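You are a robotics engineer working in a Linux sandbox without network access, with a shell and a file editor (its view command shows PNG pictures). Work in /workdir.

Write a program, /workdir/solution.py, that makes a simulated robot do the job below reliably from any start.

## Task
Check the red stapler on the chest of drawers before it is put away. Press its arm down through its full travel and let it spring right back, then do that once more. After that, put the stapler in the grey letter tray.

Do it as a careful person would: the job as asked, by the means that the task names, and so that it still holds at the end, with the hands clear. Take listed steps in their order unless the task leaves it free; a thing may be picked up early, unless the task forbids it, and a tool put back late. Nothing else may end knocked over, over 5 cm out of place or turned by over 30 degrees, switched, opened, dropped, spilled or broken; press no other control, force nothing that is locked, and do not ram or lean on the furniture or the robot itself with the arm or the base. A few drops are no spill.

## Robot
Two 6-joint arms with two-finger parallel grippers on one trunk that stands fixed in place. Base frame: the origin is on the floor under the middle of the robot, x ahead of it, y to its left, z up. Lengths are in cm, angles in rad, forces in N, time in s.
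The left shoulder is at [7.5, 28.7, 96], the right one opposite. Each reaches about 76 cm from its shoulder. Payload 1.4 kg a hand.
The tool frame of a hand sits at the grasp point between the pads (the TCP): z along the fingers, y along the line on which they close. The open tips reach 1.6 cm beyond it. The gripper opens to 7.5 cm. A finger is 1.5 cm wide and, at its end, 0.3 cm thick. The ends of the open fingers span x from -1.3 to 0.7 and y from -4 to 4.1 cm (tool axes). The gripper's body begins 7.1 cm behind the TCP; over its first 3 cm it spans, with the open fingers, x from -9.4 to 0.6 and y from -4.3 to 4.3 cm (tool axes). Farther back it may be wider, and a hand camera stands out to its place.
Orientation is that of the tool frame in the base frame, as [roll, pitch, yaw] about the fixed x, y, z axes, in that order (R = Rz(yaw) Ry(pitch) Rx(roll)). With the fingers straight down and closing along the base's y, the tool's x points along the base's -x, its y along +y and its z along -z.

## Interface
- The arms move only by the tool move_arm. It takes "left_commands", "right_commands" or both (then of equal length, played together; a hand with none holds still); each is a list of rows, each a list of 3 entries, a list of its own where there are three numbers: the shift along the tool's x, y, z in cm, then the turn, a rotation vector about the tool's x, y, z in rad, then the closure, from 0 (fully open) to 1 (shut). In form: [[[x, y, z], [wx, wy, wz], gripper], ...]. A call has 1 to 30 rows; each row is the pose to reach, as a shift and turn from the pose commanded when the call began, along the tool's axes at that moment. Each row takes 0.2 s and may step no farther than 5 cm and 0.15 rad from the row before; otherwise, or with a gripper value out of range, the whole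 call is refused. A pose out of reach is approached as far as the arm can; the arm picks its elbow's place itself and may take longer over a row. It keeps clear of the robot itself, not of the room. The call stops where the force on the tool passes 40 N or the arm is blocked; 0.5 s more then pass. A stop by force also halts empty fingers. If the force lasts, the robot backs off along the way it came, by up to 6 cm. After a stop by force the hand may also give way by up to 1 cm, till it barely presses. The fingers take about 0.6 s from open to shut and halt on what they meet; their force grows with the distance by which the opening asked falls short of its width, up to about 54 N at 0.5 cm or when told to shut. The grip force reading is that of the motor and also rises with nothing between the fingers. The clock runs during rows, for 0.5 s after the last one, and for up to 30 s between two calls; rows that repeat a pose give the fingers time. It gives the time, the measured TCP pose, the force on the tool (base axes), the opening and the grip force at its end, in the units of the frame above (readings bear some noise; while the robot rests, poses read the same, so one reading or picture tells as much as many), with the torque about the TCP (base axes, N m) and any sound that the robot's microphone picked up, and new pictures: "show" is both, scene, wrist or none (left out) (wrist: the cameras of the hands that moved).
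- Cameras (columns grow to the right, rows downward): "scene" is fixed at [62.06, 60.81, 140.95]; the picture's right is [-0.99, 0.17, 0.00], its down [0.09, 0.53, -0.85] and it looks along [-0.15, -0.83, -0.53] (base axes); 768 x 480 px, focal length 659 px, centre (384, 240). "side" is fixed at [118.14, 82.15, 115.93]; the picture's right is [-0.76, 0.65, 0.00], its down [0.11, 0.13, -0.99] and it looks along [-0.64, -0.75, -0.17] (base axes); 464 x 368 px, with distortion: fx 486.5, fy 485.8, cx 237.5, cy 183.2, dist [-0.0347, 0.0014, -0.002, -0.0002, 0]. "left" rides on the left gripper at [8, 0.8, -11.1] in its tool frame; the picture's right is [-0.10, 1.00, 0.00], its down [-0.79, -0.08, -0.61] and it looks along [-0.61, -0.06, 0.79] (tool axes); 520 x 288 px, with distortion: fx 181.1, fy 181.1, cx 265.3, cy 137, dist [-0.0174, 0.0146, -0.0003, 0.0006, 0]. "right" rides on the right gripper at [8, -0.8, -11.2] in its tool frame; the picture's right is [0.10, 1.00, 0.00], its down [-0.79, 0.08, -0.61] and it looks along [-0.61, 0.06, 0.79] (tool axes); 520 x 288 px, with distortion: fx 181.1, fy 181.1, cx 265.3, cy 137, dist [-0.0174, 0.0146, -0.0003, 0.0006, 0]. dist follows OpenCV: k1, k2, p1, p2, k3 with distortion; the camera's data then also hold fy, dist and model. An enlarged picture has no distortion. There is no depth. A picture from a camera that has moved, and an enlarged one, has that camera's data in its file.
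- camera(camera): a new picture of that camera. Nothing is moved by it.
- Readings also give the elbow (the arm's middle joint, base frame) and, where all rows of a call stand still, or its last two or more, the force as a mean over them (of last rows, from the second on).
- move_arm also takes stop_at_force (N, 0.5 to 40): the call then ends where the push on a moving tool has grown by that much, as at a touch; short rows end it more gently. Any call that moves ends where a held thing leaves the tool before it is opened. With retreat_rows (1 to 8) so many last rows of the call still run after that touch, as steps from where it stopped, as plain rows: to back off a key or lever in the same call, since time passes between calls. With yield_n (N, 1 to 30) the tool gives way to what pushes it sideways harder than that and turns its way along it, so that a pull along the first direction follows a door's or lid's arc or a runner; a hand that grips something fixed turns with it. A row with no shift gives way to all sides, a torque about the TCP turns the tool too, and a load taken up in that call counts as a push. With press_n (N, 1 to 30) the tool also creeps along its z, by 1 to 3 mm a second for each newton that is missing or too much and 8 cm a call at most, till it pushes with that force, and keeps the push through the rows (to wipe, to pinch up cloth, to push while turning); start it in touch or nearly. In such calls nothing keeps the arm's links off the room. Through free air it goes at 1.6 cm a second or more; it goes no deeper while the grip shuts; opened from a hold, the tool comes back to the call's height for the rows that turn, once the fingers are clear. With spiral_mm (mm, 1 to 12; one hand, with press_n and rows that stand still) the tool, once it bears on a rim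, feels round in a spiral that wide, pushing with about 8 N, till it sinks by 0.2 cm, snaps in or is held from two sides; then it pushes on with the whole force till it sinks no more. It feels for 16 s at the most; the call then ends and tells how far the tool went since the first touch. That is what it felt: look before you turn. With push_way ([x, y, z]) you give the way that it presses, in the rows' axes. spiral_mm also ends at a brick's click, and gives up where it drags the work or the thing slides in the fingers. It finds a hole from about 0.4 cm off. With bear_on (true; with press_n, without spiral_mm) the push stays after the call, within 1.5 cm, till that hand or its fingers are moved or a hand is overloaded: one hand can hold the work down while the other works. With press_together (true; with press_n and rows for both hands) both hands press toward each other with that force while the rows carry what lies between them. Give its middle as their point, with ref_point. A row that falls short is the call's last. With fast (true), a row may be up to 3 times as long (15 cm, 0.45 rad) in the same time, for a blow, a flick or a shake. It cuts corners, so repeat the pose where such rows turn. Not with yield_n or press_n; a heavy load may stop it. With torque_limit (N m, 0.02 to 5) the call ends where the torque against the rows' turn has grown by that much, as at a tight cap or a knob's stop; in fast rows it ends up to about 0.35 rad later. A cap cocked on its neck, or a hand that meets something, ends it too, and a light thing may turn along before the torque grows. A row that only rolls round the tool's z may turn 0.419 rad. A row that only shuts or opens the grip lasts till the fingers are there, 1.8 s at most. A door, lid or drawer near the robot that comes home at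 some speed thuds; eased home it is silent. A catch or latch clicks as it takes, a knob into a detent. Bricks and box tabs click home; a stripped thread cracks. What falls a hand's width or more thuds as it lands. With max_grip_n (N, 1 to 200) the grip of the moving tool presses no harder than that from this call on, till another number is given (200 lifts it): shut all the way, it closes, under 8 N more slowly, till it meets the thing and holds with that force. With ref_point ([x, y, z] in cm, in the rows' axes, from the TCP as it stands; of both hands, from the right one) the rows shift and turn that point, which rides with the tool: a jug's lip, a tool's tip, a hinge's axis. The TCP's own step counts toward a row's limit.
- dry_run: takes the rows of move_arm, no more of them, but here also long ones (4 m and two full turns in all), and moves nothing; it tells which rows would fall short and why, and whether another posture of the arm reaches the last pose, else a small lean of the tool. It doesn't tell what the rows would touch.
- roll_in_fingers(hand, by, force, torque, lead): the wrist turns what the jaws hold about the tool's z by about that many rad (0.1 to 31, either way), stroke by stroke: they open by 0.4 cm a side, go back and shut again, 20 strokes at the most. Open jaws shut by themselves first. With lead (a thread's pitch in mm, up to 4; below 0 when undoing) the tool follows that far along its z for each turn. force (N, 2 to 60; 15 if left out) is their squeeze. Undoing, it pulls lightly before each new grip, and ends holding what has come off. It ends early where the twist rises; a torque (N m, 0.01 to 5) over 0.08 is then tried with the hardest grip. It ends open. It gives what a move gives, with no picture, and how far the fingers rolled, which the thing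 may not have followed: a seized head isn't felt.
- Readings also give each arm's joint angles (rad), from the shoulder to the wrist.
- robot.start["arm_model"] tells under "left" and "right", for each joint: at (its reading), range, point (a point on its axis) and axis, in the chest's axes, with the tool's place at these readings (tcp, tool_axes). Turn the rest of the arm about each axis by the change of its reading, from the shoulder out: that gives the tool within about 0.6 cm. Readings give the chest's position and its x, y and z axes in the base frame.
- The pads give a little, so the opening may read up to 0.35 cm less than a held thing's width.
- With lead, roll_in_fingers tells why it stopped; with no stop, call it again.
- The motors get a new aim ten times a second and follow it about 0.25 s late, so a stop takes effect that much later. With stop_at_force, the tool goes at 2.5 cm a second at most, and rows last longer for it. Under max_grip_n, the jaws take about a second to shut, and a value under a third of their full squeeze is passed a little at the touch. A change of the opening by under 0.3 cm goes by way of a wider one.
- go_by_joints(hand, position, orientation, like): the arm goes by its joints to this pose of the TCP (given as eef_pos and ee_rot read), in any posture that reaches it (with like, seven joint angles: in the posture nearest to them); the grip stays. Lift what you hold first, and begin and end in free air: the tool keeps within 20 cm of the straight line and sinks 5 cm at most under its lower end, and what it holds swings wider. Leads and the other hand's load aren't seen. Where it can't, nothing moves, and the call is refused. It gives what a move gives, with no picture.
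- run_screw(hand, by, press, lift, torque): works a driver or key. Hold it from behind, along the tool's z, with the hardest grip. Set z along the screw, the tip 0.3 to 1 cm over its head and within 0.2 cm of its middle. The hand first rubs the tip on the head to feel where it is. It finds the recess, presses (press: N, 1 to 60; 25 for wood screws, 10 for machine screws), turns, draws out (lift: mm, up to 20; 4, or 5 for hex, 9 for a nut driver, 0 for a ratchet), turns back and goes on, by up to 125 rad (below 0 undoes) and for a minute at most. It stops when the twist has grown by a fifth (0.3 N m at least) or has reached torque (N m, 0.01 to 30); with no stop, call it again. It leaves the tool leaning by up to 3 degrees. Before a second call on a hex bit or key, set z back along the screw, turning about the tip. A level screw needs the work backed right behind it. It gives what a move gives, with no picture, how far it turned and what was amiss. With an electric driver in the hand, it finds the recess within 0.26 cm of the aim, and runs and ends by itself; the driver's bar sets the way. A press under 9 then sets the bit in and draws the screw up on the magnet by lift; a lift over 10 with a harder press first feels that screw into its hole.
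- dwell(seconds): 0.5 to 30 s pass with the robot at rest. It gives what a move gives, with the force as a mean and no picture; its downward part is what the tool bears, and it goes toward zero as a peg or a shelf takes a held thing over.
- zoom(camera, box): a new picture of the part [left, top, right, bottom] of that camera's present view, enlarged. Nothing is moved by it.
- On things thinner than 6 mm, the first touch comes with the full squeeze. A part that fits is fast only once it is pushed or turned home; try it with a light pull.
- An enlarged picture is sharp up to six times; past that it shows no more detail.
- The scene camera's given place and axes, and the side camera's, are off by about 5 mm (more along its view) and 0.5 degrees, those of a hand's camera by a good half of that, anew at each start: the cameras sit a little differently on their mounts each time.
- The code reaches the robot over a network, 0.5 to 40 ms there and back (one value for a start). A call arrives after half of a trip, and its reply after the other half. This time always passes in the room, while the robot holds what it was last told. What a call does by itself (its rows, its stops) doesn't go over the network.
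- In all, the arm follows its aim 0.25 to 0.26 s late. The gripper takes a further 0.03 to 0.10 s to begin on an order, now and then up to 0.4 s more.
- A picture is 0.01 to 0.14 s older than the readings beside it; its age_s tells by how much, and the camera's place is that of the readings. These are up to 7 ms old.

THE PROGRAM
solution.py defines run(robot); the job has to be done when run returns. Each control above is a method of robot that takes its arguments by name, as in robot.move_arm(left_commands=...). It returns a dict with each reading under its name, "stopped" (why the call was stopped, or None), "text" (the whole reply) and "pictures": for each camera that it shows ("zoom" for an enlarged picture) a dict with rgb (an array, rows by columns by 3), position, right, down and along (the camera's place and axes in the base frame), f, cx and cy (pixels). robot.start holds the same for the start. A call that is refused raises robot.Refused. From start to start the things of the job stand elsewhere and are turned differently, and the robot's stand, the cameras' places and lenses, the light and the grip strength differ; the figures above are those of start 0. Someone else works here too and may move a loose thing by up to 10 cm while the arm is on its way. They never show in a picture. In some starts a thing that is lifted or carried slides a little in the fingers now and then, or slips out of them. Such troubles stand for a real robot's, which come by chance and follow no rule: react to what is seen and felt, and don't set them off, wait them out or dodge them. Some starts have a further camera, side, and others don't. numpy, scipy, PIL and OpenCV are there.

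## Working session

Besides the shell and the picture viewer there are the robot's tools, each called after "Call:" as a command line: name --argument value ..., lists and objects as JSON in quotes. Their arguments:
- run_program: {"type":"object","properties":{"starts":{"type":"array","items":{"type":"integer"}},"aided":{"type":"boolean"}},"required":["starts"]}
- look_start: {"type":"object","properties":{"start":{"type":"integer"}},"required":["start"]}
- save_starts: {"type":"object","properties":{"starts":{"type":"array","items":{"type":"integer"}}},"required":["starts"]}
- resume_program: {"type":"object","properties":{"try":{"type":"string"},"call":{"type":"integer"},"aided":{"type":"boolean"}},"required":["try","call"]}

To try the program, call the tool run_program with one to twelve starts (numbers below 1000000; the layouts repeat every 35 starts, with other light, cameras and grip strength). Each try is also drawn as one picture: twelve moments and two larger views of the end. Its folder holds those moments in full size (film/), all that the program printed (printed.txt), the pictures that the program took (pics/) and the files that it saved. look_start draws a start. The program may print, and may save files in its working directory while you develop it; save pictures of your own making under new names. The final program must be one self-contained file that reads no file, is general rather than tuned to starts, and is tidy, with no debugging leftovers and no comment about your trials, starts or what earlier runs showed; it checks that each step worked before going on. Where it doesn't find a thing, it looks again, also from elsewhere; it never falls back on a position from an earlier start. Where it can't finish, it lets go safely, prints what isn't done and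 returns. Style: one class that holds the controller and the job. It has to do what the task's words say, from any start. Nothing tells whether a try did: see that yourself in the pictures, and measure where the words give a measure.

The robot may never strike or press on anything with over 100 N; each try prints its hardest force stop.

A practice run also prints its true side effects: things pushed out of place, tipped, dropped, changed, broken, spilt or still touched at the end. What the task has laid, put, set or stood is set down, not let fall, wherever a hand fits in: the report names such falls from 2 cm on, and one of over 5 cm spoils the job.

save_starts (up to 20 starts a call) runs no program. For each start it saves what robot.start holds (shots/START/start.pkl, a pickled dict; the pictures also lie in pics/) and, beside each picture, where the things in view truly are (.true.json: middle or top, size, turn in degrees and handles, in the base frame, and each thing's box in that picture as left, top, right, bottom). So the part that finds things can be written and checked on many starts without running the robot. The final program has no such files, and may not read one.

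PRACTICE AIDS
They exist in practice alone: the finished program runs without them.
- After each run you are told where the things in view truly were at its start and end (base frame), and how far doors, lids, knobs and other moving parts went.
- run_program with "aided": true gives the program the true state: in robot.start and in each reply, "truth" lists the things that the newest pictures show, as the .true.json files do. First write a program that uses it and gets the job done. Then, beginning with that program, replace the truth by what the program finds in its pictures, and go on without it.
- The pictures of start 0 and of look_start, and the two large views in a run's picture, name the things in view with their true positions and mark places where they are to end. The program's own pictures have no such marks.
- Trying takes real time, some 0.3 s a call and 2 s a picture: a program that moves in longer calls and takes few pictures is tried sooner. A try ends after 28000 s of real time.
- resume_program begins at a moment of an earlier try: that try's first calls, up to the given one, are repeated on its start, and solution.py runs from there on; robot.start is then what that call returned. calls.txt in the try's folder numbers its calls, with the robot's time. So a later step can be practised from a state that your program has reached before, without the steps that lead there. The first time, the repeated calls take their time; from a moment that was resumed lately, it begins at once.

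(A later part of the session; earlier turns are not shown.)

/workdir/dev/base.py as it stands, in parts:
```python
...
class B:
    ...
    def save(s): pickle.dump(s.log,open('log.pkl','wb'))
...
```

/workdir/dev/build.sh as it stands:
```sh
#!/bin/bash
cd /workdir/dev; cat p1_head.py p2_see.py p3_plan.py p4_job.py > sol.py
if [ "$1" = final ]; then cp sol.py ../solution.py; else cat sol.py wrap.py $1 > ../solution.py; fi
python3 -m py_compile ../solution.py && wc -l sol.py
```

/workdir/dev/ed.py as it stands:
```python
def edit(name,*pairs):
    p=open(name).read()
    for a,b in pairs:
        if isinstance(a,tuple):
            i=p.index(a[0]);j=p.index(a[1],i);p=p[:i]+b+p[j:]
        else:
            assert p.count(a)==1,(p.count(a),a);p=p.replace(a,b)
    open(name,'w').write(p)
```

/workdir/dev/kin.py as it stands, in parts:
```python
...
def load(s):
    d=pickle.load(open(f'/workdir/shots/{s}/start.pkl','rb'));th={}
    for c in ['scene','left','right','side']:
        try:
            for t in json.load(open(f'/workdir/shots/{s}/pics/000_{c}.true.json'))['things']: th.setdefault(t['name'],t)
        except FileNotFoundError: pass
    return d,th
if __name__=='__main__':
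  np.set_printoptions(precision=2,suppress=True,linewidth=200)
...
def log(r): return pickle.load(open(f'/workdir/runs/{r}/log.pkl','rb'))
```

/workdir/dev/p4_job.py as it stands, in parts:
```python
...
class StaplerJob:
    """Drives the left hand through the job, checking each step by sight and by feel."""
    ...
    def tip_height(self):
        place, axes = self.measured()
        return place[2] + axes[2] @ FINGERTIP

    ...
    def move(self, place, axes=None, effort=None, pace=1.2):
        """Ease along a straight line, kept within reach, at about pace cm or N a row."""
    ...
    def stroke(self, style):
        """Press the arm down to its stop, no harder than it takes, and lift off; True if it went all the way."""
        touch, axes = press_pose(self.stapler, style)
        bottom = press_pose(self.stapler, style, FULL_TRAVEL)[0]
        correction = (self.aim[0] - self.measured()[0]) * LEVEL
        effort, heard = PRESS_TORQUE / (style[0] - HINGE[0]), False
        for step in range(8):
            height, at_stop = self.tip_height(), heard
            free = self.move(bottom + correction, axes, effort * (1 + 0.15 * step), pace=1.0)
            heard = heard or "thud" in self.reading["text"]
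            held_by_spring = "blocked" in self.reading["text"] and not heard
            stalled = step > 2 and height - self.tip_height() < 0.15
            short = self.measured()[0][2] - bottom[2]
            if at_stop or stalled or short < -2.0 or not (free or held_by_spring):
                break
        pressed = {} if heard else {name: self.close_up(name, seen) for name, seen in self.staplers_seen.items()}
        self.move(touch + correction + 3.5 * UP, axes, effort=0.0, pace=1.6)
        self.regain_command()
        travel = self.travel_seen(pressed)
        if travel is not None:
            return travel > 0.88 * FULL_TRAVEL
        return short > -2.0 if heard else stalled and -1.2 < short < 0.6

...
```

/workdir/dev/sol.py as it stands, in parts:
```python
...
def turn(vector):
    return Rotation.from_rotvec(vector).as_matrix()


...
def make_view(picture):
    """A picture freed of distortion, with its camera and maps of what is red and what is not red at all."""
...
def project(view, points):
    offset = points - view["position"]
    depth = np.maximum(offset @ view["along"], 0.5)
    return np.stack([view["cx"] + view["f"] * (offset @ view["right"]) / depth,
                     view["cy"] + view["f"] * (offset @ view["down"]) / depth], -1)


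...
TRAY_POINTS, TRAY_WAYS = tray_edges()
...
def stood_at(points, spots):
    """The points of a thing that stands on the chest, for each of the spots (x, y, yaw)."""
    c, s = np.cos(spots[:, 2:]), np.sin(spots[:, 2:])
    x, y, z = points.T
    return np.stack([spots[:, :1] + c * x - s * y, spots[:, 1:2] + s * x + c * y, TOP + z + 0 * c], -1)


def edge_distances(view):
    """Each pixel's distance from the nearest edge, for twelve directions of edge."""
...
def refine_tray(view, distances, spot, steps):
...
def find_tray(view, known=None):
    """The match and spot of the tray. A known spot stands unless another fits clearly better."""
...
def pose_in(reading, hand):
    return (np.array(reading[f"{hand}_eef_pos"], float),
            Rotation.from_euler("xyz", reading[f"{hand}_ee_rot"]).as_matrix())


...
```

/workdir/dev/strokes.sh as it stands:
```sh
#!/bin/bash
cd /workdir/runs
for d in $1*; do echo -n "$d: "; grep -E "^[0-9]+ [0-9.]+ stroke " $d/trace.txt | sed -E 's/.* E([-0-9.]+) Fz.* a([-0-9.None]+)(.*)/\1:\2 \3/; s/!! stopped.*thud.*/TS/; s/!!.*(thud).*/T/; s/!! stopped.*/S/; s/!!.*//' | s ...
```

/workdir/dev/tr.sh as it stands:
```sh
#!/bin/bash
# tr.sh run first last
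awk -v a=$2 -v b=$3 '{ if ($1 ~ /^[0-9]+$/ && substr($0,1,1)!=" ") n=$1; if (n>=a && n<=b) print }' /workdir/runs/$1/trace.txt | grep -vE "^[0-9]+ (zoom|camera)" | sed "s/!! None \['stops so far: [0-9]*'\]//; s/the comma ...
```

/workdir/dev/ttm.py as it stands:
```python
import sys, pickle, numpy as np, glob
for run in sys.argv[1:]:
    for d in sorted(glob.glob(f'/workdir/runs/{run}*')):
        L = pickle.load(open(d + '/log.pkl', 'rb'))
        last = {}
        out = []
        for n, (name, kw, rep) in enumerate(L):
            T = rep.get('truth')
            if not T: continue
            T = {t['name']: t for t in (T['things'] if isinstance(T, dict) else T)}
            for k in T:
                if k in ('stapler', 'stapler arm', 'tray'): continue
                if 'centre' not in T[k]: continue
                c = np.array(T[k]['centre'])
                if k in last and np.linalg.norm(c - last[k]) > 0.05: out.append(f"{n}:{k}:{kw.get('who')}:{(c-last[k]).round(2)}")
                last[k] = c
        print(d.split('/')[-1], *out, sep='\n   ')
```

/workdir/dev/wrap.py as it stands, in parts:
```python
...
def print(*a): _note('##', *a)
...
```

```bash
cd /workdir/dev && cat > tblock3.py <<'E'
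from kin import *
from sol import *
import glob
np.set_printoptions(precision=1,suppress=True,linewidth=200)
rows=[]
for d in sorted(glob.glob('/workdir/runs/02[78]*')+glob.glob('/workdir/runs/019*')+glob.glob('/workdir/runs/020*')+glob.glob('/workdir/runs/036*')):
    L=log(d.split('/')[-1]); cmd=pose_in(L[0][2],'left'); ok=True
    for n,(name,kw,rep) in enumerate(L):
        if name=='go_by_joints': cmd=(np.array(kw['position']),Rot.from_euler('xyz',kw['orientation']).as_matrix()); ok=True
        if 'left_commands' not in kw: continue
        poses=[(cmd[0]+cmd[1]@r[0],cmd[1]@turn(r[1])) for r in kw['left_commands']]
        prev=[x[2] for x in L[:n] if 'left_eef_pos' in x[2]][-1]
        r=prev if rep['stopped'] else rep
        p,R=pose_in(r,'left')
        cmd=poses[-1]
        if kw['who'][0]=='stroke' and ok and np.linalg.norm(cmd[0]-p)>5.2:
            rows.append((round(np.linalg.norm(cmd[0]-p),1),d.split('/')[-1],n,'cmd',cmd[0],cmd[0]-p,'F',np.array(r['left_wrist_force']),round(np.linalg.norm(r['left_wrist_force']),1),'sh',L[0][2]['chest position'][2],(rep['stopped'] or '')[:7]))
        if rep['stopped']: cmd=pose_in(rep,'left'); ok=False
rows.sort(key=lambda r:-r[0])
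for r in rows:
    if r[0]>6.8 or r[1].endswith(('t4','t144')): print(*r)
print(sorted(r[8] for r in rows if not r[-1])[:12])
E
python3 tblock3.py
```

```text
8.6 036_start4 32 cmd [61.8  2.4 76.7] [-4.2  1.8 -7.3] F [-6.4  3.   5.4] 8.9 sh 95.99 stopped
8.4 027_start11 50 cmd [65.8  1.5 78.1] [-3.5  1.7 -7.4] F [ 2.9 -1.1  6. ] 6.8 sh 96.01 
8.3 028_start151 31 cmd [66.8  2.1 78.2] [-3.5  2.  -7.2] F [-3.   1.4  4.4] 5.5 sh 95.99 
7.9 036_start4 46 cmd [62.3  1.9 77.5] [-3.9  1.6 -6.6] F [ 8.4 -3.9  5.2] 10.6 sh 95.99 stopped
7.8 036_start4 31 cmd [62.3  2.2 77.5] [-3.7  1.6 -6.6] F [-6.4  3.   5.4] 8.9 sh 95.99 
7.5 027_start4 31 cmd [64.2  0.7 77.3] [-3.3  1.8 -6.5] F [ 4.1 -1.9  5.3] 7.0 sh 95.99 stopped
7.4 027_start11 31 cmd [66.5  1.9 79. ] [-3.3  1.3 -6.5] F [ 6.6 -3.2  6.3] 9.7 sh 96.01 
7.4 027_start11 49 cmd [66.2  1.3 79. ] [-3.   1.5 -6.6] F [-10.1   4.7   5.3] 12.3 sh 96.01 
7.4 027_start22 42 cmd [70.   1.9 78.4] [-2.7  1.3 -6.7] F [ 4.5 -1.9  4.2] 6.4 sh 95.99 
7.3 027_start22 30 cmd [70.   2.  78.4] [-2.6  1.5 -6.7] F [-5.   0.9  3.9] 6.4 sh 95.99 
7.3 028_start151 30 cmd [67.2  1.9 79.1] [-3.   1.9 -6.4] F [10.7 -6.6  4.2] 13.3 sh 95.99 
7.3 036_start144 56 cmd [62.3  1.4 78. ] [-3.4  1.3 -6.3] F [0.5 0.3 5. ] 5.0 sh 95.98 stopped
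7.1 028_start140 35 cmd [66.3 -1.1 81.2] [-2.7  1.1 -6.5] F [ 0.7 -0.8  4.7] 4.8 sh 95.99 
7.1 028_start143 44 cmd [66.9  7.5 80.3] [-3.2  1.  -6.2] F [-1.6  0.8  4.1] 4.5 sh 96.0 
7.1 028_start151 43 cmd [67.2  1.4 79.2] [-3.   1.2 -6.3] F [-2.4  1.3  3.9] 4.8 sh 95.99 
7.1 036_start4 30 cmd [62.7  1.9 78.2] [-3.2  1.5 -6.1] F [ 3.  -0.7  5.2] 6.0 sh 95.99 
7.0 028_start140 47 cmd [66.2 -0.6 81.4] [-2.6  1.6 -6.3] F [-3.2  2.   6.2] 7.3 sh 95.99 
7.0 028_start144 61 cmd [63.9 -0.2 77.8] [-3.4  1.5 -6. ] F [-3.3  2.   4.5] 5.9 sh 95.98 stopped
6.9 027_start59 32 cmd [65.6  6.1 79.5] [-3.3  1.4 -6. ] F [-1.3  0.3  4.2] 4.4 sh 96.01 
6.9 036_start4 45 cmd [62.8  1.7 78.3] [-3.4  1.4 -5.9] F [ 8.4 -3.9  5.2] 10.6 sh 95.99 
6.8 019_start4 30 cmd [64.6  0.5 78.1] [-2.7  1.6 -6.1] F [-2.7  1.3  4.3] 5.2 sh 95.99 stopped
6.6 027_start4 30 cmd [64.6  0.5 78.1] [-2.9  1.6 -5.7] F [ 4.1 -1.9  5.3] 7.0 sh 95.99 
6.6 027_start4 44 cmd [65.  -0.  78.1] [-3.   1.3 -5.8] F [ 6.6 -2.7  5.2] 8.8 sh 95.99 
6.6 036_start144 36 cmd [63.1  1.8 78.7] [-2.9  1.4 -5.8] F [-3.1  2.1  4.2] 5.6 sh 95.98 stopped
6.5 028_start144 36 cmd [64.7  0.3 78.6] [-2.7  1.4 -5.7] F [-0.6  0.9  4.2] 4.3 sh 95.98 stopped
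6.4 036_start144 55 cmd [62.7  1.1 78.8] [-3.   1.  -5.5] F [0.5 0.3 5. ] 5.0 sh 95.98 
6.2 036_start4 29 cmd [63.4  1.6 79. ] [-2.6  1.2 -5.5] F [-8.6  3.3  5.6] 10.8 sh 95.99 
6.1 028_start144 60 cmd [64.3 -0.4 78.6] [-2.9  1.3 -5.2] F [-3.3  2.   4.5] 5.9 sh 95.98 
6.1 036_start4 44 cmd [63.4  1.4 79. ] [-2.8  1.1 -5.4] F [-3.8  2.5  5.8] 7.4 sh 95.99 
5.9 019_start4 29 cmd [65.2  0.2 78.8] [-2.1  1.3 -5.4] F [-2.7  1.3  4.3] 5.2 sh 95.99 
5.8 027_start4 29 cmd [65.2  0.2 78.8] [-2.2  1.4 -5.2] F [-11.8   4.8   4.2] 13.4 sh 95.99 
5.8 027_start4 43 cmd [65.6 -0.3 78.8] [-2.5  1.  -5.1] F [ 3.6 -1.3  4.8] 6.1 sh 95.99 
5.8 036_start144 35 cmd [63.8  1.5 79.3] [-2.3  1.1 -5.2] F [-3.1  2.1  4.2] 5.6 sh 95.98 
5.7 019_start4 42 cmd [65.5 -0.5 78.8] [-2.4  0.9 -5.1] F [0.2 1.1 4.6] 4.7 sh 95.99 
5.6 028_start144 35 cmd [65.4  0.  79.2] [-2.1  1.1 -5.1] F [-0.6  0.9  4.2] 4.3 sh 95.98 
5.6 036_start144 54 cmd [63.4  0.8 79.5] [-2.4  0.7 -5. ] F [-1.   0.9  3.8] 4.0 sh 95.98 
5.5 028_start144 59 cmd [64.9 -0.7 79.2] [-2.4  0.9 -4.9] F [-3.7  0.9  4.3] 5.7 sh 95.98 
[np.float64(4.0), np.float64(4.3), np.float64(4.4), np.float64(4.5), np.float64(4.6), np.float64(4.7), np.float64(4.8), np.float64(4.8), np.float64(4.8), np.float64(5.0), np.float64(5.1), np.float64(5.1)]
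```

```bash
cd /workdir && cat > solution.py <<'E'
import numpy as np
from scipy.spatial.transform import Rotation as R
def run(robot):
    r=robot.start
    def show(r,t):
        T={x['name']:x for x in (r['truth']['things'] if isinstance(r['truth'],dict) else r['truth'])}
        print(t,r['left_eef_pos'],r['left_wrist_force'],(r['stopped'] or '')[:8],'reach' in r['text'],T.get('stapler arm',{}).get('now'),T['stapler']['centre'])
    for k in range(5):
        d=0.3*np.array([-0.15,0,1.0])
        r=robot.move_arm(left_commands=[[(d*s).tolist(),[0,0,0],1] for s in (.26,.74,1)]);show(r,k)
E
```

```text
(no output)
```

Call:
resume_program --try "028_start144" --call 35 --aided true

```text
start 144: the program ran to its end; ended at 46 s after 5 calls; force stops 0; side effects: stapler arm is still touched; picture: runs/037_start144/film.png
truly, at the start (base frame, cm): stapler arm middle [64.4, 0.0, 84.1], turned to -0.0 degrees (shut 0.0, open 9.0); stapler middle [64.5, -0.1, 81.6], turned 135.0 degrees; tray top [48.0, -9.1, 80.4], turned -138.0 degrees; letter tray middle [48.0, -9.1, 83.2], turned -138.0 degrees
truly, at the end (base frame, cm): stapler arm middle [64.5, -0.2, 83.2], turned to 9.0 degrees (shut 0.0, open 9.0); stapler middle [64.5, -0.1, 81.6], turned 135.0 degrees; tray top [48.0, -9.1, 80.4], turned -138.0 degrees; dial middle [79.2, 1.4, 84.8], turned to 0.0 degrees (shut 0.0, open 355.0); kitchen timer middle [79.2, 1.4, 81.7], turned -135.0 degrees; cream paper creaser middle [62.7, 15.6, 80.3], turned 138.0 degrees; letter tray middle [48.0, -9.1, 83.2], turned -138.0 degrees; top chest drawer middle [62.9, 13.5, 67.9], slid to 0.0 (shut 0.0, open 34.3); pen pot middle [88.4, 10.6, 84.9], turned 135.0 degrees; index card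 middle [67.1, 27.5, 80.1], turned -133.0 degrees; second chest drawer middle [62.8, 13.5, 51.5], slid to 0.0 (shut 0.0, open 34.3); ink pad middle [95.4, 26.2, 80.8], turned -135.0 degrees; rubber stamp middle [77.7, 38.1, 83.9], turned -135.0 degrees
truly, parts that move: stapler arm turns from 0 (shut) to 9 (open) degrees: -0 at the start, -0 to 9 on the way, 9 at the end; dial turns from 0 (shut) to 355 (open) degrees: 0 at the start, 0 to 0 on the way, 0 at the end; top chest drawer slides from 0 (shut) to 343 (open) mm: 0 at the start, 0 to 0 on the way, 0 at the end; second chest drawer slides from 0 (shut) to 343 (open) mm: 0 at the start, 0 to 0 on the way, 0 at the end
0 [67.63, -1.15, 83.92] [-5.9, 1.7, 4.5]  False 8.6 [64.5, -0.1, 81.6]
1 [67.85, -1.38, 83.82] [-8.1, 3.6, 4.9]  False 8.9 [64.5, -0.1, 81.6]
2 [68.05, -1.58, 83.78] [-6.0, 3.0, 4.7]  False 8.9 [64.5, -0.1, 81.6]
3 [68.19, -1.75, 83.74] [-1.2, 0.7, 4.6]  False 9.0 [64.5, -0.1, 81.6]
4 [68.49, -1.89, 83.66] [-4.3, 2.3, 4.6]  False 9.0 [64.5, -0.1, 81.6]
```

Call:
resume_program --try "036_start144" --call 35 --aided true

```text
start 144: the program ran to its end; ended at 46 s after 5 calls; force stops 0; side effects: stapler arm is still touched; picture: runs/038_start144/film.png
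truly, at the start (base frame, cm): stapler arm middle [64.4, 0.0, 84.1], turned to -0.0 degrees (shut 0.0, open 9.0); stapler middle [64.5, -0.1, 81.6], turned 135.0 degrees; tray top [48.0, -9.1, 80.4], turned -138.0 degrees; letter tray middle [48.0, -9.1, 83.2], turned -138.0 degrees
truly, at the end (base frame, cm): stapler arm middle [64.5, -0.2, 83.2], turned to 9.0 degrees (shut 0.0, open 9.0); stapler middle [64.5, -0.1, 81.6], turned 135.0 degrees; tray top [48.0, -9.1, 80.4], turned -138.0 degrees; dial middle [79.2, 1.4, 84.8], turned to 0.0 degrees (shut 0.0, open 355.0); kitchen timer middle [79.2, 1.4, 81.7], turned -135.0 degrees; cream paper creaser middle [62.7, 15.6, 80.3], turned 138.0 degrees; letter tray middle [48.0, -9.1, 83.2], turned -138.0 degrees; top chest drawer middle [62.9, 13.5, 67.9], slid to 0.0 (shut 0.0, open 34.3); pen pot middle [88.4, 10.6, 84.9], turned 135.0 degrees; index card middle [67.1, 27.5, 80.1], turned -133.0 degrees; second chest drawer middle [62.8, 13.5, 51.5], slid to 0.0 (shut 0.0, open 34.3); ink pad middle [95.4, 26.2, 80.8], turned -135.0 degrees; rubber stamp middle [77.7, 38.1, 83.9], turned -135.0 degrees
truly, parts that move: stapler arm turns from 0 (shut) to 9 (open) degrees: -0 at the start, -0 to 9 on the way, 9 at the end; dial turns from 0 (shut) to 355 (open) degrees: 0 at the start, 0 to 0 on the way, 0 at the end; top chest drawer slides from 0 (shut) to 343 (open) mm: 0 at the start, 0 to 0 on the way, 0 at the end; second chest drawer slides from 0 (shut) to 343 (open) mm: 0 at the start, 0 to 0 on the way, 0 at the end
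0 [66.21, 0.28, 84.31] [-5.0, 1.5, 4.9]  False 7.3 [64.5, -0.1, 81.6]
1 [66.44, 0.04, 84.26] [-9.4, 4.1, 5.3]  False 7.3 [64.5, -0.1, 81.6]
2 [66.74, -0.12, 84.18] [-8.6, 4.2, 5.1]  False 7.6 [64.5, -0.1, 81.6]
3 [66.95, -0.22, 84.06] [-5.1, 2.3, 5.6]  False 8.1 [64.5, -0.1, 81.6]
4 [67.13, -0.33, 83.88] [-6.6, 3.6, 5.0]  False 9.0 [64.5, -0.1, 81.6]
```

```bash
cd /workdir/dev && python3 - <<'E'
from ed import edit
edit('p4_job.py',
('''        for step in range(8):
            height, at_stop = self.tip_height(), heard
            free = self.move(bottom + correction, axes, effort * (1 + 0.15 * step), pace=1.0)
''','''        for step, harder in enumerate((1.0, 1.06, 1.18, 1.35, 1.55, 1.8, 2.05)):
            height, at_stop = self.tip_height(), heard
            lead = 0.3 * min(step + 1, 4) * axes[:, 2]  # along the fingers, where the wrist gives least
            free = self.move(bottom + correction + lead, axes, effort * harder, pace=1.0)
'''))
E
cat > x_press.py <<'E'

StaplerJob.put_away = lambda self: None
StaplerJob.withdraw = lambda self: None
E
cat > x_noside.py <<'E'

_init = StaplerJob.__init__
def _i(self, robot):
    _init(self, robot); self.cameras = ['scene']
StaplerJob.__init__ = _i
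E
./build.sh x_noside.py
```

```text
1111 sol.py
```

Call:
run_program --starts '[144,319,354,148,363,368,326,337,29,315]' --aided true

```text
start 144: the program ran to its end; ended at 128 s after 112 calls; force stops 0; side effects: none; picture: runs/039_start144/film.png
truly, at the start (base frame, cm): stapler arm middle [64.4, 0.0, 84.1], turned to -0.0 degrees (shut 0.0, open 9.0); stapler middle [64.5, -0.1, 81.6], turned 135.0 degrees; tray top [48.0, -9.1, 80.4], turned -138.0 degrees; letter tray middle [48.0, -9.1, 83.2], turned -138.0 degrees
truly, at the end (base frame, cm): stapler arm middle [51.0, -12.8, 84.5], turned to -0.0 degrees (shut 0.0, open 9.0); stapler middle [51.1, -12.9, 82.0], turned 136.0 degrees; tray top [48.0, -9.1, 80.4], turned -138.0 degrees; letter tray middle [48.0, -9.1, 83.2], turned -138.0 degrees
truly, parts that move: stapler arm turns from 0 (shut) to 9 (open) degrees: -0 at the start, -0 to 9 on the way, -0 at the end; dial turns from 0 (shut) to 355 (open) degrees: 0 at the start, 0 to 0 on the way, 0 at the end; top chest drawer slides from 0 (shut) to 343 (open) mm: 0 at the start, 0 to 0 on the way, 0 at the end; second chest drawer slides from 0 (shut) to 343 (open) mm: 0 at the start, 0 to 0 on the way, 0 at the end
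## Done P P r0.79 h3.8/52

start 319: the program ran to its end; ended at 132 s after 118 calls; force stops 0; side effects: none; picture: runs/039_start319/film.png
truly, at the start (base frame, cm): stapler arm middle [64.4, 0.0, 84.1], turned to -0.0 degrees (shut 0.0, open 9.0); stapler middle [64.5, -0.1, 81.6], turned 135.0 degrees; tray top [48.0, -9.1, 80.4], turned -138.0 degrees; letter tray middle [48.0, -9.1, 83.2], turned -138.0 degrees
truly, at the end (base frame, cm): stapler arm middle [51.8, -10.2, 84.5], turned to -0.0 degrees (shut 0.0, open 9.0); stapler middle [51.9, -10.3, 82.0], turned 165.0 degrees; tray top [48.0, -9.1, 80.4], turned -138.0 degrees; letter tray middle [48.0, -9.1, 83.2], turned -138.0 degrees
truly, parts that move: stapler arm turns from 0 (shut) to 9 (open) degrees: -0 at the start, -0 to 9 on the way, -0 at the end; dial turns from 0 (shut) to 355 (open) degrees: 0 at the start, 0 to 0 on the way, 0 at the end; top chest drawer slides from 0 (shut) to 343 (open) mm: 0 at the start, 0 to 0 on the way, 0 at the end; second chest drawer slides from 0 (shut) to 343 (open) mm: 0 at the start, 0 to 0 on the way, 0 at the end
## Done P P r0.80 h4.0/53 locate_tray@92 tray_stayed@92

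start 354: the program ran to its end; ended at 183 s after 155 calls; force stops 0; side effects: none; picture: runs/039_start354/film.png
truly, at the start (base frame, cm): stapler arm middle [64.4, 0.0, 84.1], turned to -0.0 degrees (shut 0.0, open 9.0); stapler middle [64.5, -0.1, 81.6], turned 135.0 degrees; tray top [48.0, -9.1, 80.4], turned -138.0 degrees; letter tray middle [48.0, -9.1, 83.2], turned -138.0 degrees; cream paper creaser middle [62.7, 15.6, 80.3], turned 138.0 degrees
truly, at the end (base frame, cm): stapler arm middle [50.9, -13.2, 84.5], turned to -0.0 degrees (shut 0.0, open 9.0); stapler middle [51.0, -13.3, 82.0], turned 117.0 degrees; tray top [48.0, -9.2, 80.4], turned -138.0 degrees; letter tray middle [48.0, -9.2, 83.2], turned -138.0 degrees; cream paper creaser middle [62.7, 15.6, 80.3], turned 138.0 degrees
truly, parts that move: stapler arm turns from 0 (shut) to 9 (open) degrees: -0 at the start, -0 to 9 on the way, -0 at the end; dial turns from 0 (shut) to 355 (open) degrees: 0 at the start, 0 to 0 on the way, 0 at the end; top chest drawer slides from 0 (shut) to 343 (open) mm: 0 at the start, 0 to 0 on the way, 0 at the end; second chest drawer slides from 0 (shut) to 343 (open) mm: 0 at the start, 0 to 0 on the way, 0 at the end
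## Done stapler_stayed@7 look_closely@11 stapler_stayed@19 look_closely@23 stapler_stayed@31 locate_tray@43 tray_stayed@43 stapler_stayed@51 P P r0.80 h3.8/52

start 148: the program ran to its end; ended at 160 s after 140 calls; force stops 0; side effects: none; picture: runs/039_start148/film.png
truly, at the start (base frame, cm): stapler arm middle [66.3, 7.9, 84.1], turned to -0.0 degrees (shut 0.0, open 9.0); stapler middle [66.3, 8.0, 81.6], turned -69.0 degrees; tray top [56.9, -14.5, 80.4], turned -135.0 degrees; letter tray middle [56.9, -14.5, 83.2], turned -135.0 degrees
truly, at the end (base frame, cm): stapler arm middle [53.6, -16.3, 84.5], turned to -0.0 degrees (shut 0.0, open 9.0); stapler middle [53.5, -16.1, 82.0], turned -62.0 degrees; tray top [57.0, -14.6, 80.4], turned -135.0 degrees; letter tray middle [57.0, -14.6, 83.2], turned -135.0 degrees
truly, parts that move: stapler arm turns from 0 (shut) to 9 (open) degrees: -0 at the start, -0 to 9 on the way, -0 at the end; top chest drawer slides from 0 (shut) to 343 (open) mm: 0 at the start, 0 to 0 on the way, 0 at the end; dial turns from 0 (shut) to 355 (open) degrees: 0 at the start, 0 to 0 on the way, 0 at the end; second chest drawer slides from 0 (shut) to 343 (open) mm: 0 at the start, 0 to 0 on the way, 0 at the end
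## Done locate_tray@3 locate_tray@8 locate_tray@12 locate_tray@19 stapler_stayed@27 look_closely@31 stapler_stayed@39 P P r0.86 h3.5/52 STOP@13

start 363: the program ran to its end; ended at 139 s after 128 calls; force stops 0; side effects: none; picture: runs/039_start363/film.png
truly, at the start (base frame, cm): stapler arm middle [59.4, 15.1, 84.1], turned to -0.0 degrees (shut 0.0, open 9.0); stapler middle [59.3, 15.2, 81.6], turned -46.0 degrees; tray top [56.7, -12.0, 80.4], turned -149.0 degrees; letter tray middle [56.7, -12.0, 83.2], turned -149.0 degrees; cream paper creaser middle [65.9, 19.7, 80.3], turned 138.0 degrees
truly, at the end (base frame, cm): stapler arm middle [59.4, 15.1, 84.1], turned to -0.0 degrees (shut 0.0, open 9.0); stapler middle [59.3, 15.2, 81.6], turned -46.0 degrees; tray top [56.7, -12.0, 80.4], turned -149.0 degrees; cream paper creaser middle [65.9, 19.7, 80.3], turned 138.0 degrees; letter tray middle [56.7, -12.0, 83.2], turned -149.0 degrees
truly, parts that move: stapler arm turns from 0 (shut) to 9 (open) degrees: -0 at the start, -0 to -0 on the way, -0 at the end; top chest drawer slides from 0 (shut) to 343 (open) mm: 0 at the start, 0 to 0 on the way, 0 at the end; dial turns from 0 (shut) to 355 (open) degrees: 0 at the start, 0 to 0 on the way, 0 at the end; second chest drawer slides from 0 (shut) to 343 (open) mm: 0 at the start, 0 to 0 on the way, 0 at the end
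## Stopped, because the hand could not be lined up with the stapler. Not done: 2 of the two presses, and setting the stapler down in the letter tray. locate_tray@3 locate_tray@8 locate_tray@12 locate_tray@19 locate_tray@38 tray_stayed@38 locate_tray@57 tray_stayed@57 locate_tray@76 tray_stayed@76 locate_tray@95 tray_stayed@95 locate_tray@114 tray_stayed@114 STOP@13

start 368: the program ran to its end; ended at 108 s after 107 calls; force stops 0; side effects: none; picture: runs/039_start368/film.png
truly, at the start (base frame, cm): stapler arm middle [63.7, 7.8, 84.1], turned to -0.0 degrees (shut 0.0, open 9.0); stapler middle [63.6, 7.8, 81.6], turned -42.0 degrees; tray top [55.6, -15.5, 80.4], turned 46.0 degrees; letter tray middle [55.6, -15.5, 83.2], turned 46.0 degrees; cream paper creaser middle [67.2, 13.0, 80.3], turned 138.0 degrees
truly, at the end (base frame, cm): stapler arm middle [50.3, -11.8, 84.5], turned to -0.0 degrees (shut 0.0, open 9.0); stapler middle [50.2, -11.7, 82.0], turned -44.0 degrees; tray top [56.0, -15.8, 80.4], turned 46.0 degrees; letter tray middle [56.0, -15.8, 83.2], turned 46.0 degrees; cream paper creaser middle [67.2, 13.0, 80.3], turned 138.0 degrees
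truly, parts that move: stapler arm turns from 0 (shut) to 9 (open) degrees: -0 at the start, -0 to 9 on the way, -0 at the end; top chest drawer slides from 0 (shut) to 343 (open) mm: 0 at the start, 0 to 0 on the way, 0 at the end; dial turns from 0 (shut) to 355 (open) degrees: 0 at the start, 0 to 0 on the way, 0 at the end; second chest drawer slides from 0 (shut) to 343 (open) mm: 0 at the start, 0 to 0 on the way, 0 at the end
## Done locate_tray@3 stapler_stayed@11 P P r0.89 h3.6/42

start 326: the program ran to its end; ended at 134 s after 116 calls; force stops 0; side effects: none; picture: runs/039_start326/film.png
truly, at the start (base frame, cm): stapler arm middle [66.3, 0.2, 84.1], turned to -0.0 degrees (shut 0.0, open 9.0); stapler middle [66.4, 0.2, 81.6], turned 174.0 degrees; tray top [51.8, -14.6, 80.4], turned -135.0 degrees; letter tray middle [51.8, -14.6, 83.2], turned -135.0 degrees
truly, at the end (base frame, cm): stapler arm middle [50.6, -14.7, 84.5], turned to -0.0 degrees (shut 0.0, open 9.0); stapler middle [50.6, -14.8, 82.0], turned 101.0 degrees; tray top [51.8, -14.7, 80.4], turned -135.0 degrees; letter tray middle [51.8, -14.7, 83.2], turned -135.0 degrees
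truly, parts that move: stapler arm turns from 0 (shut) to 9 (open) degrees: -0 at the start, -0 to 9 on the way, -0 at the end; top chest drawer slides from 0 (shut) to 343 (open) mm: 0 at the start, 0 to 0 on the way, 0 at the end; dial turns from 0 (shut) to 355 (open) degrees: 0 at the start, 0 to 0 on the way, 0 at the end; second chest drawer slides from 0 (shut) to 343 (open) mm: 0 at the start, 0 to 0 on the way, 0 at the end
## Done P P r0.97 h4.3/54

start 337: the program ran to its end; ended at 210 s after 151 calls; force stops 0; side effects: none; picture: runs/039_start337/film.png
truly, at the start (base frame, cm): stapler arm middle [69.1, 1.8, 84.1], turned to -0.0 degrees (shut 0.0, open 9.0); stapler middle [69.2, 1.8, 81.6], turned 158.0 degrees; tray top [57.8, -15.4, 80.4], turned -135.0 degrees; letter tray middle [57.8, -15.4, 83.2], turned -135.0 degrees
truly, at the end (base frame, cm): stapler arm middle [69.1, 1.8, 84.1], turned to -0.0 degrees (shut 0.0, open 9.0); stapler middle [69.2, 1.8, 81.6], turned 158.0 degrees; tray top [57.8, -15.4, 80.4], turned -135.0 degrees; letter tray middle [57.8, -15.4, 83.2], turned -135.0 degrees
truly, parts that move: stapler arm turns from 0 (shut) to 9 (open) degrees: -0 at the start, -0 to 9 on the way, -0 at the end; top chest drawer slides from 0 (shut) to 343 (open) mm: 0 at the start, 0 to 0 on the way, 0 at the end; dial turns from 0 (shut) to 355 (open) degrees: 0 at the start, 0 to 0 on the way, 0 at the end; second chest drawer slides from 0 (shut) to 343 (open) mm: 0 at the start, 0 to 0 on the way, 0 at the end
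## Stopped, because the hand could not be lined up with the stapler. Not done: 0 of the two presses, and setting the stapler down in the letter tray. P P locate_tray@57 tray_stayed@57 locate_tray@77 tray_stayed@77 locate_tray@97 tray_stayed@97 locate_tray@117 tray_stayed@117 locate_tray@137 tray_stayed@137

start 29: the program ran to its end; ended at 193 s after 185 calls; force stops 0; side effects: none; picture: runs/039_start29/film.png
truly, at the start (base frame, cm): stapler arm middle [59.2, 10.3, 84.1], turned to -0.0 degrees (shut 0.0, open 9.0); stapler middle [59.0, 10.4, 81.6], turned -32.0 degrees; tray top [55.3, -17.1, 80.4], turned 45.0 degrees; letter tray middle [55.3, -17.1, 83.2], turned 45.0 degrees
truly, at the end (base frame, cm): stapler arm middle [49.3, -13.6, 84.5], turned to -0.0 degrees (shut 0.0, open 9.0); stapler middle [49.2, -13.5, 82.0], turned -45.0 degrees; tray top [55.4, -17.3, 80.4], turned 45.0 degrees; letter tray middle [55.4, -17.3, 83.2], turned 45.0 degrees
truly, parts that move: stapler arm turns from 0 (shut) to 9 (open) degrees: -0 at the start, -0 to 9 on the way, -0 at the end; top chest drawer slides from 0 (shut) to 343 (open) mm: 0 at the start, 0 to 0 on the way, 0 at the end; dial turns from 0 (shut) to 355 (open) degrees: 0 at the start, 0 to 0 on the way, 0 at the end; second chest drawer slides from 0 (shut) to 343 (open) mm: 0 at the start, 0 to 0 on the way, 0 at the end
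## Done P stroke@29 look_closely@33 stapler_stayed@41 P P r0.73 h3.7/40 still_held@112 r0.91 h3.5/39

start 315: the program ran to its end; ended at 113 s after 110 calls; force stops 0; side effects: none; picture: runs/039_start315/film.png
truly, at the start (base frame, cm): stapler arm middle [65.8, 1.5, 84.1], turned to -0.0 degrees (shut 0.0, open 9.0); stapler middle [65.9, 1.4, 81.6], turned 150.0 degrees; tray top [45.5, -8.5, 80.4], turned -132.0 degrees; letter tray middle [45.5, -8.5, 83.2], turned -132.0 degrees
truly, at the end (base frame, cm): stapler arm middle [47.9, -10.7, 84.5], turned to -0.0 degrees (shut 0.0, open 9.0); stapler middle [48.0, -10.8, 82.0], turned 136.0 degrees; tray top [45.5, -8.5, 80.4], turned -132.0 degrees; letter tray middle [45.5, -8.5, 83.2], turned -132.0 degrees; cream paper creaser middle [65.5, 11.3, 80.3], turned 138.0 degrees
truly, parts that move: stapler arm turns from 0 (shut) to 9 (open) degrees: -0 at the start, -0 to 9 on the way, -0 at the end; top chest drawer slides from 0 (shut) to 343 (open) mm: 0 at the start, 0 to 0 on the way, 0 at the end; dial turns from 0 (shut) to 355 (open) degrees: 0 at the start, 0 to 0 on the way, 0 at the end; second chest drawer slides from 0 (shut) to 343 (open) mm: 0 at the start, 0 to 0 on the way, 0 at the end
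## Done P P r0.90 h3.0/49
```

```bash
cd /workdir/dev; ./strokes.sh 039; python3 ttm.py 039 | grep -v "0.1\|0.2"
```

```text
039_start144: 4.8:7.9 5.0:8.8T 5.6:9.0 | 4.8:6.6 5.0:8.9T 5.6:9.0 | 
039_start148: 4.8:9.0T 5.0:9.0 | 4.8:9.0T 5.0:9.0 | 
039_start29: 4.8:-0.0 5.0:-0.0 | 4.8:9.0T 5.0:9.0 | 4.8:9.0T 5.0:9.0 | 
039_start315: 4.8:8.9T 5.0:9.0 | 4.8:8.3T 5.0:9.0 | 
039_start319: 4.8:8.8T 5.0:9.0 | 4.8:8.3 5.0:9.0T 5.6:9.0 | 
039_start326: 5.2:9.0T 5.5:9.0 | 5.2:8.4T 5.5:9.0 | 
039_start337: 4.8:9.0T 5.0:9.0 | 4.8:9.0T 5.0:9.0 | 
039_start354: 4.8:9.0T 5.0:9.0 | 4.8:8.5T 5.0:8.7 | 
039_start363: 039_start368: 4.8:9.0T 5.0:9.0 | 4.8:9.0T 5.0:9.0 | 
039_start144
039_start148
039_start29
039_start315
039_start319
039_start326
039_start337
039_start354
039_start363
039_start368
   96:letter tray:['rest_on', 'carry']:[ 0.4 -0.3  0. ]
```

```bash
cd /workdir/dev; ./tr.sh 039_start363 0 40 260 | grep -v "   far"; python3 - <<'E'
from kin import *
from sol import *
from PIL import Image
tiles=[]
for r,ns in (('039_start363',(3,38)),('039_start337',(3,57)),('039_start354',(3,43))):
    L=log(r)
    for n in ns:
        p=L[n][2]['pictures']['scene'];im=p['rgb'].copy();spot=L[ns[1]][1]['tray']
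        px=project(p if isinstance(p['position'],np.ndarray) else make_view(p),stood_at(TRAY_POINTS,spot[None]))[0]
        for x,y in px: cv2.circle(im,(int(x),int(y)),1,(0,255,0),-1)
        tiles.append(cv2.resize(im,(576,360),interpolation=cv2.INTER_AREA))
Image.fromarray(np.vstack([np.hstack(tiles[i:i+2]) for i in (0,2,4)])).save('/workdir/pics/a.png')
E
```

```text
   tray 0.52 [ 55.75 -11.5    3.7 ]
   > locate_tray False 
4 4.9 park_right_hand<survey [ 29.92  15.08 102.12] e   Fz -0.3 w 7.5 T[59.3, 15.2, 81.6] y-46.0 t0 z80.0 a-0.0
5 7.6 travel<survey [ 29.91  32.33 102.02] e [ 0.04 -0.08  0.03] E0.0 Fz 1.8 w 7.5 T[59.3, 15.2, 81.6] y-46.0 t0 z80.0 a-0.0
   tray 0.35 [47.25  2.75  0.39]
   > locate_tray False 
9 12.9 travel<survey [ 38.13  10.6  102.04] e [0.08 0.24 0.05] E0.0 Fz 1.0 w 7.5 T[59.3, 15.2, 81.6] y-46.0 t0 z80.0 a-0.0
   tray 0.6 [ 56.   -12.     3.69]
   > locate_tray False 
13 17.2 travel<survey [ 43.56  25.7  101.75] e [-0.63 -4.39 -0.24] E0.0 Fz 2.0 w 7.5 T[59.3, 15.2, 81.6] y-46.0 t0 z80.0 a-0.0 !! None ['left hand out of reach, approached as far as the arm can: row 10 (row 10: joint 4 at its end (1 is at the shoulder); short 
   tray 0.48 [52.75 -6.5   0.57]
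   > locate_tray False 
20 21.9 regain_command<travel [ 43.58  25.6  101.67] e   Fz 2.4 w 7.5 T[59.3, 15.2, 81.6] y-46.0 t0 z80.0 a-0.0
21 24.6 travel<survey [ 32.57  13.51 101.86] e [ 0.12  0.03 -0.26] E0.0 Fz -0.2 w 7.5 T[59.3, 15.2, 81.6] y-46.0 t0 z80.0 a-0.0
   tray 0.61 [ 55.75 -11.5    3.69]
25 29.7 travel<take_bearings [52.86 16.3  99.21] e [-0.08 -0.18  0.21] E0.0 Fz -1.1 w 7.5 T[59.3, 15.2, 81.6] y-46.0 t0 z80.0 a-0.0
26 31.4 travel<take_bearings [52.84 16.38 94.33] e [-0.1  -0.1  -0.17] E0.0 Fz 2.1 w 7.5 T[59.3, 15.2, 81.6] y-46.0 t0 z80.0 a-0.0
   > stapler_stayed True 
   hand [58.83 15.06 84.25] d[0.13 0.24 0.05] [-0.8 -1.1 -0.4] c4 e1.00 f0.96 v0.86
   > look_closely True [0.17 0.04 0.1 ] [ 1.3  0.2 -0.4]
   > choose [4.6  3.14 0.42 0.  ] 
32 36.5 travel<approach [55.24 18.27 91.18] e [ 0.   -0.13  0.33] E0.0 Fz -1.8 w 7.5 T[59.3, 15.2, 81.6] y-46.0 t0 z80.0 a-0.0
33 37.6 travel<approach [55.24 18.29 91.  ] e [ 0.01 -0.11  0.53] E0.0 Fz 0.1 w 7.5 T[59.3, 15.2, 81.6] y-46.0 t0 z80.0 a-0.0
   hand [58.91 15.   84.22] d[0.2  0.18 0.03] [-0.3  0.1 -0.2] c3 e0.99 f0.96 v0.82
   > look_closely True [0.36 0.19 0.13] [ 1.3 -0.2 -0.8]
   tray 0.31 [ 55.75 -11.5    3.69]
   > locate_tray False 
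   > tray_stayed False [ 55.75 -11.5    3.69]
39 42.6 travel<survey [51.22 18.99 98.49] e [ 0.23 -0.07 -0.51] E0.0 Fz 1.4 w 7.5 T[59.3, 15.2, 81.6] y-46.0 t0 z80.0 a-0.0
40 45.6 travel<survey [ 32.72  13.34 101.78] e [ 0.26 -0.14 -0.34] E0.0 Fz 1.2 w 7.5 T[59.3, 15.2, 81.6] y-46.0 t0 z80.0 a-0.0
```

View /workdir/pics/a.png

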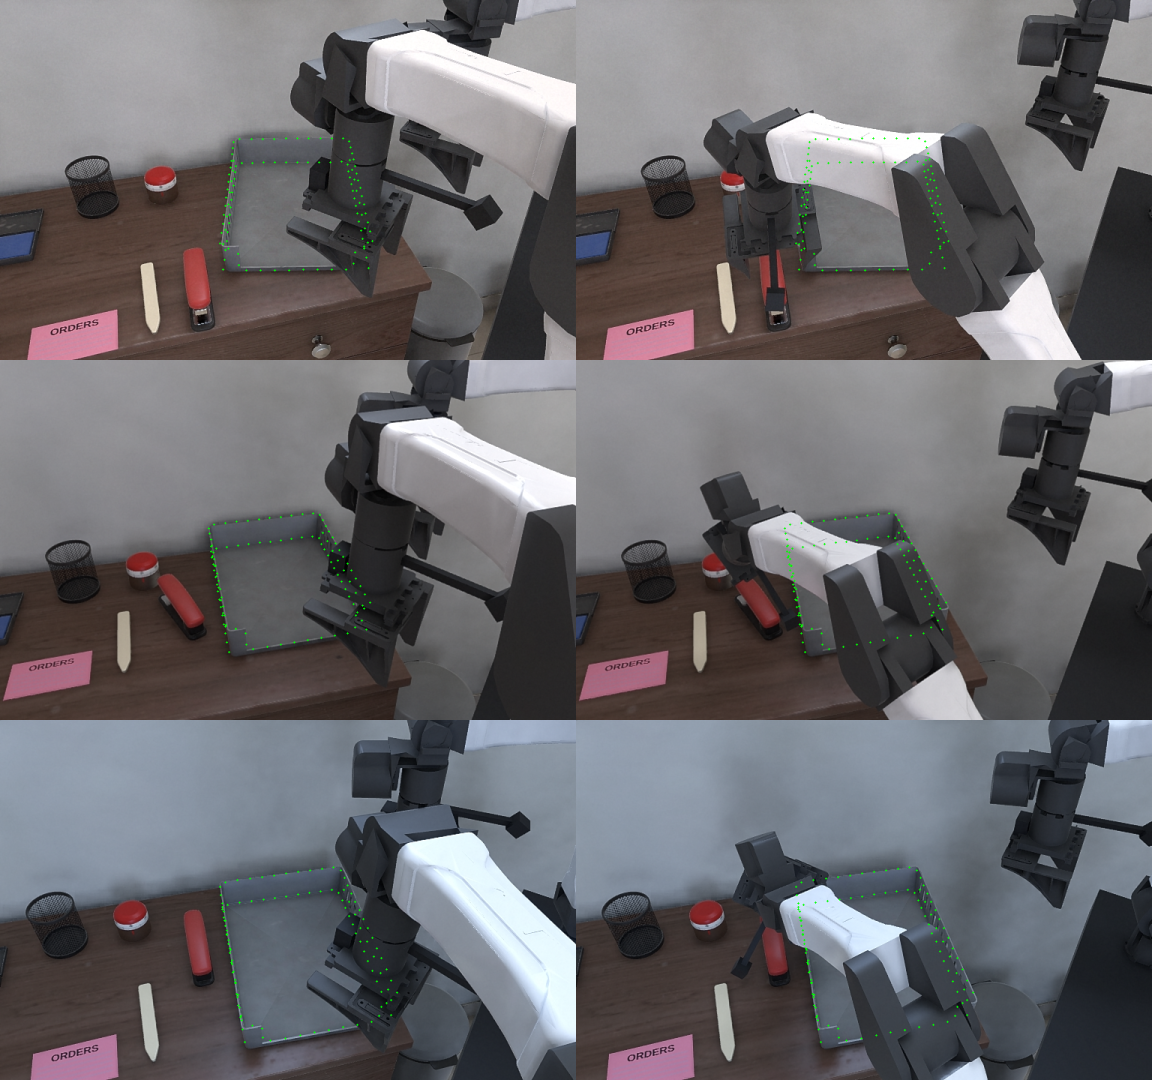

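```bash
cd /workdir/dev; cat > thand.py <<'E'
from kin import *
from sol import *
import glob,sys
from multiprocessing import Pool
np.set_printoptions(precision=1,suppress=True,linewidth=200)
def hv(L,n):
    kw,rep=L[n][1:];v=make_view(rep['pictures']['left']);r=[x[2] for x in L[:n] if 'left_eef_pos' in x[2]][-1]
    back=kw['skew'].T;p=np.array(r['left_eef_pos'])
    return dict(v,**{k:back@v[k] for k in('right','down','along')},position=p-kw['bias']+back@(v['position']-p))
def one(d):
    L=log(d);out=[];seen=set()
    for n,(name,kw,rep) in enumerate(L):
        if name=='camera' and kw['who'][:2]==['locate_tray','tray_stayed'] and kw['camera']=='scene' and L[n-1][1].get('camera')=='left':
            v=hv(L,n-1);D=edge_distances(v);k=kw['tray']
            m,s=refine_tray(v,D,k,(0.5,0.25))
            m2,s2=find_tray(v,k)
            out.append(f"{m:.2f}/{m2:.2f}:{np.linalg.norm((s2-k)[:2]):.0f}")
    return d+' '+' '.join(out)
if __name__=='__main__':
    for l in Pool(2).map(one,[d.split('/')[-1] for d in sorted(glob.glob('/workdir/runs/028*')+glob.glob('/workdir/runs/039*'))]): print(l[:150])
E
export OMP_NUM_THREADS=1 OPENBLAS_NUM_THREADS=1; python3 thand.py; python3 - <<'E'
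from thand import *
from PIL import Image
d,th=load(148);v=make_view(d['pictures']['scene']);D=edge_distances(v);m,spot=find_tray(v)
def draw(v,D,spot,k):
    im=v['rgb'].clip(0,255).astype(np.uint8);im[D.min(-1)==0]=(255,255,0)
    im=cv2.resize(im,None,fx=k,fy=k,interpolation=cv2.INTER_NEAREST)
    px=project(v,stood_at(TRAY_POINTS,spot[None]))[0]
    for x,y in px: cv2.circle(im,(int((x+.5)*k),int((y+.5)*k)),2,(0,255,0),-1)
    return im,px
im,px=draw(v,D,spot,3);c=(px.mean(0)*3).astype(int);a=im[max(c[1]-288,0):,c[0]-250:c[0]+250][:576]
L=log('039_start363');v=hv(L,37);b=draw(v,edge_distances(v),L[37][1]['tray'],1)[0]
L=log('039_start319');v=hv(L,91);e=draw(v,edge_distances(v),L[91][1]['tray'],1)[0]
Image.fromarray(np.hstack([a,np.vstack([b,e])])).save('/workdir/pics/a.png')
E
```

```text
028_start140 0.08/0.17:18 0.08/0.24:18 0.08/0.07:0 0.09/0.18:17 0.08/0.27:17 0.26/0.25:0 0.41/0.38:0 0.40/0.38:0
028_start141 0.21/0.33:13 0.25/0.31:7 0.20/0.29:14 0.16/0.33:14 0.11/0.24:15 0.27/0.25:0 0.31/0.45:8 0.45/0.44:0
028_start142 0.51/0.51:0 0.54/0.50:0 0.52/0.49:0 0.53/0.51:0 0.43/0.43:0 0.44/0.50:2 0.52/0.52:1 0.53/0.49:0
028_start143 0.20/0.28:13 0.22/0.18:0 0.27/0.32:14 0.21/0.34:12 0.15/0.26:11 0.16/0.25:17 0.33/0.40:14 0.40/0.33:0
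028_start144 0.18/0.33:15 0.16/0.39:16 0.18/0.18:0 0.21/0.19:0 0.14/0.32:15 0.22/0.20:0 0.31/0.27:0 0.37/0.33:0
028_start145 0.23/0.20:0 0.29/0.28:0 0.35/0.33:0 0.34/0.33:0 0.18/0.35:10 0.26/0.25:0 0.38/0.37:0 0.48/0.44:0
028_start146 0.31/0.42:1 0.21/0.29:14 0.25/0.35:9 0.14/0.12:0 0.16/0.16:0 0.19/0.42:17 0.18/0.28:18 0.35/0.49:12 0.48/0.48:0
028_start147 0.31/0.40:12 0.35/0.46:12 0.53/0.51:0 0.45/0.40:0 0.37/0.49:10 0.28/0.26:0 0.34/0.31:0 0.51/0.48:0
028_start148 0.37/0.67:6 0.56/0.65:5 0.35/0.61:6 0.41/0.56:5 0.34/0.51:8 0.22/0.49:12 0.32/0.63:11 0.21/0.59:5
028_start149 0.15/0.15:0 0.16/0.15:0 0.26/0.23:0 0.25/0.26:0 0.26/0.26:0 0.46/0.41:0 0.47/0.47:0 0.51/0.50:0
028_start150 0.24/0.22:0 0.25/0.25:0 0.16/0.15:0 0.16/0.15:0 0.18/0.14:0 0.23/0.23:0 0.37/0.49:11 0.42/0.48:3
028_start151 0.22/0.20:0 0.22/0.19:0 0.08/0.07:0 0.11/0.11:0 0.15/0.28:13 0.15/0.27:17 0.35/0.49:14 0.48/0.41:0
039_start144 0.17/0.34:15 0.16/0.38:17 0.16/0.15:0 0.19/0.29:14 0.15/0.34:14 0.21/0.20:0 0.29/0.26:0 0.36/0.34:0
039_start148 0.53/0.70:4 0.50/0.62:3 0.45/0.43:0 0.49/0.46:0 0.32/0.41:8 0.24/0.32:13 0.32/0.47:10 0.48/0.46:0
039_start29 0.39/0.35:0 0.45/0.45:0 0.33/0.29:0 0.36/0.33:0 0.32/0.32:0 0.31/0.31:0 0.31/0.29:0 0.42/0.43:0 0.34/0.35:0 0.28/0.28:0 0.41/0.39:0 0.51/0
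039_start315 0.07/0.18:18 0.10/0.22:19 0.11/0.09:0 0.11/0.22:18 0.12/0.29:17 0.27/0.28:0 0.44/0.41:0 0.34/0.32:0
039_start319 0.26/0.21:0 0.18/0.35:16 0.26/0.24:0 0.28/0.24:0 0.16/0.28:18 0.20/0.27:17 0.20/0.28:18 0.37/0.48:11 0.40/0.39:0
039_start326 0.23/0.21:0 0.21/0.20:0 0.09/0.08:0 0.10/0.10:0 0.14/0.27:17 0.17/0.28:17 0.33/0.28:0 0.47/0.47:0
039_start337 0.34/0.31:0 0.31/0.45:16 0.13/0.13:0 0.19/0.29:16 0.20/0.19:0 0.20/0.20:0 0.21/0.31:15
039_start354 0.24/0.32:14 0.22/0.21:0 0.19/0.36:15 0.26/0.23:0 0.27/0.38:11 0.18/0.30:15 0.26/0.34:17 0.35/0.33:0 0.39/0.38:0
039_start363 0.52/0.50:0 0.46/0.45:0 0.46/0.44:0 0.47/0.45:0 0.46/0.44:0
039_start368 0.39/0.40:2 0.44/0.39:0 0.37/0.30:0 0.30/0.34:11 0.20/0.31:11 0.46/0.53:7 0.46/0.44:0 0.53/0.53:0
```

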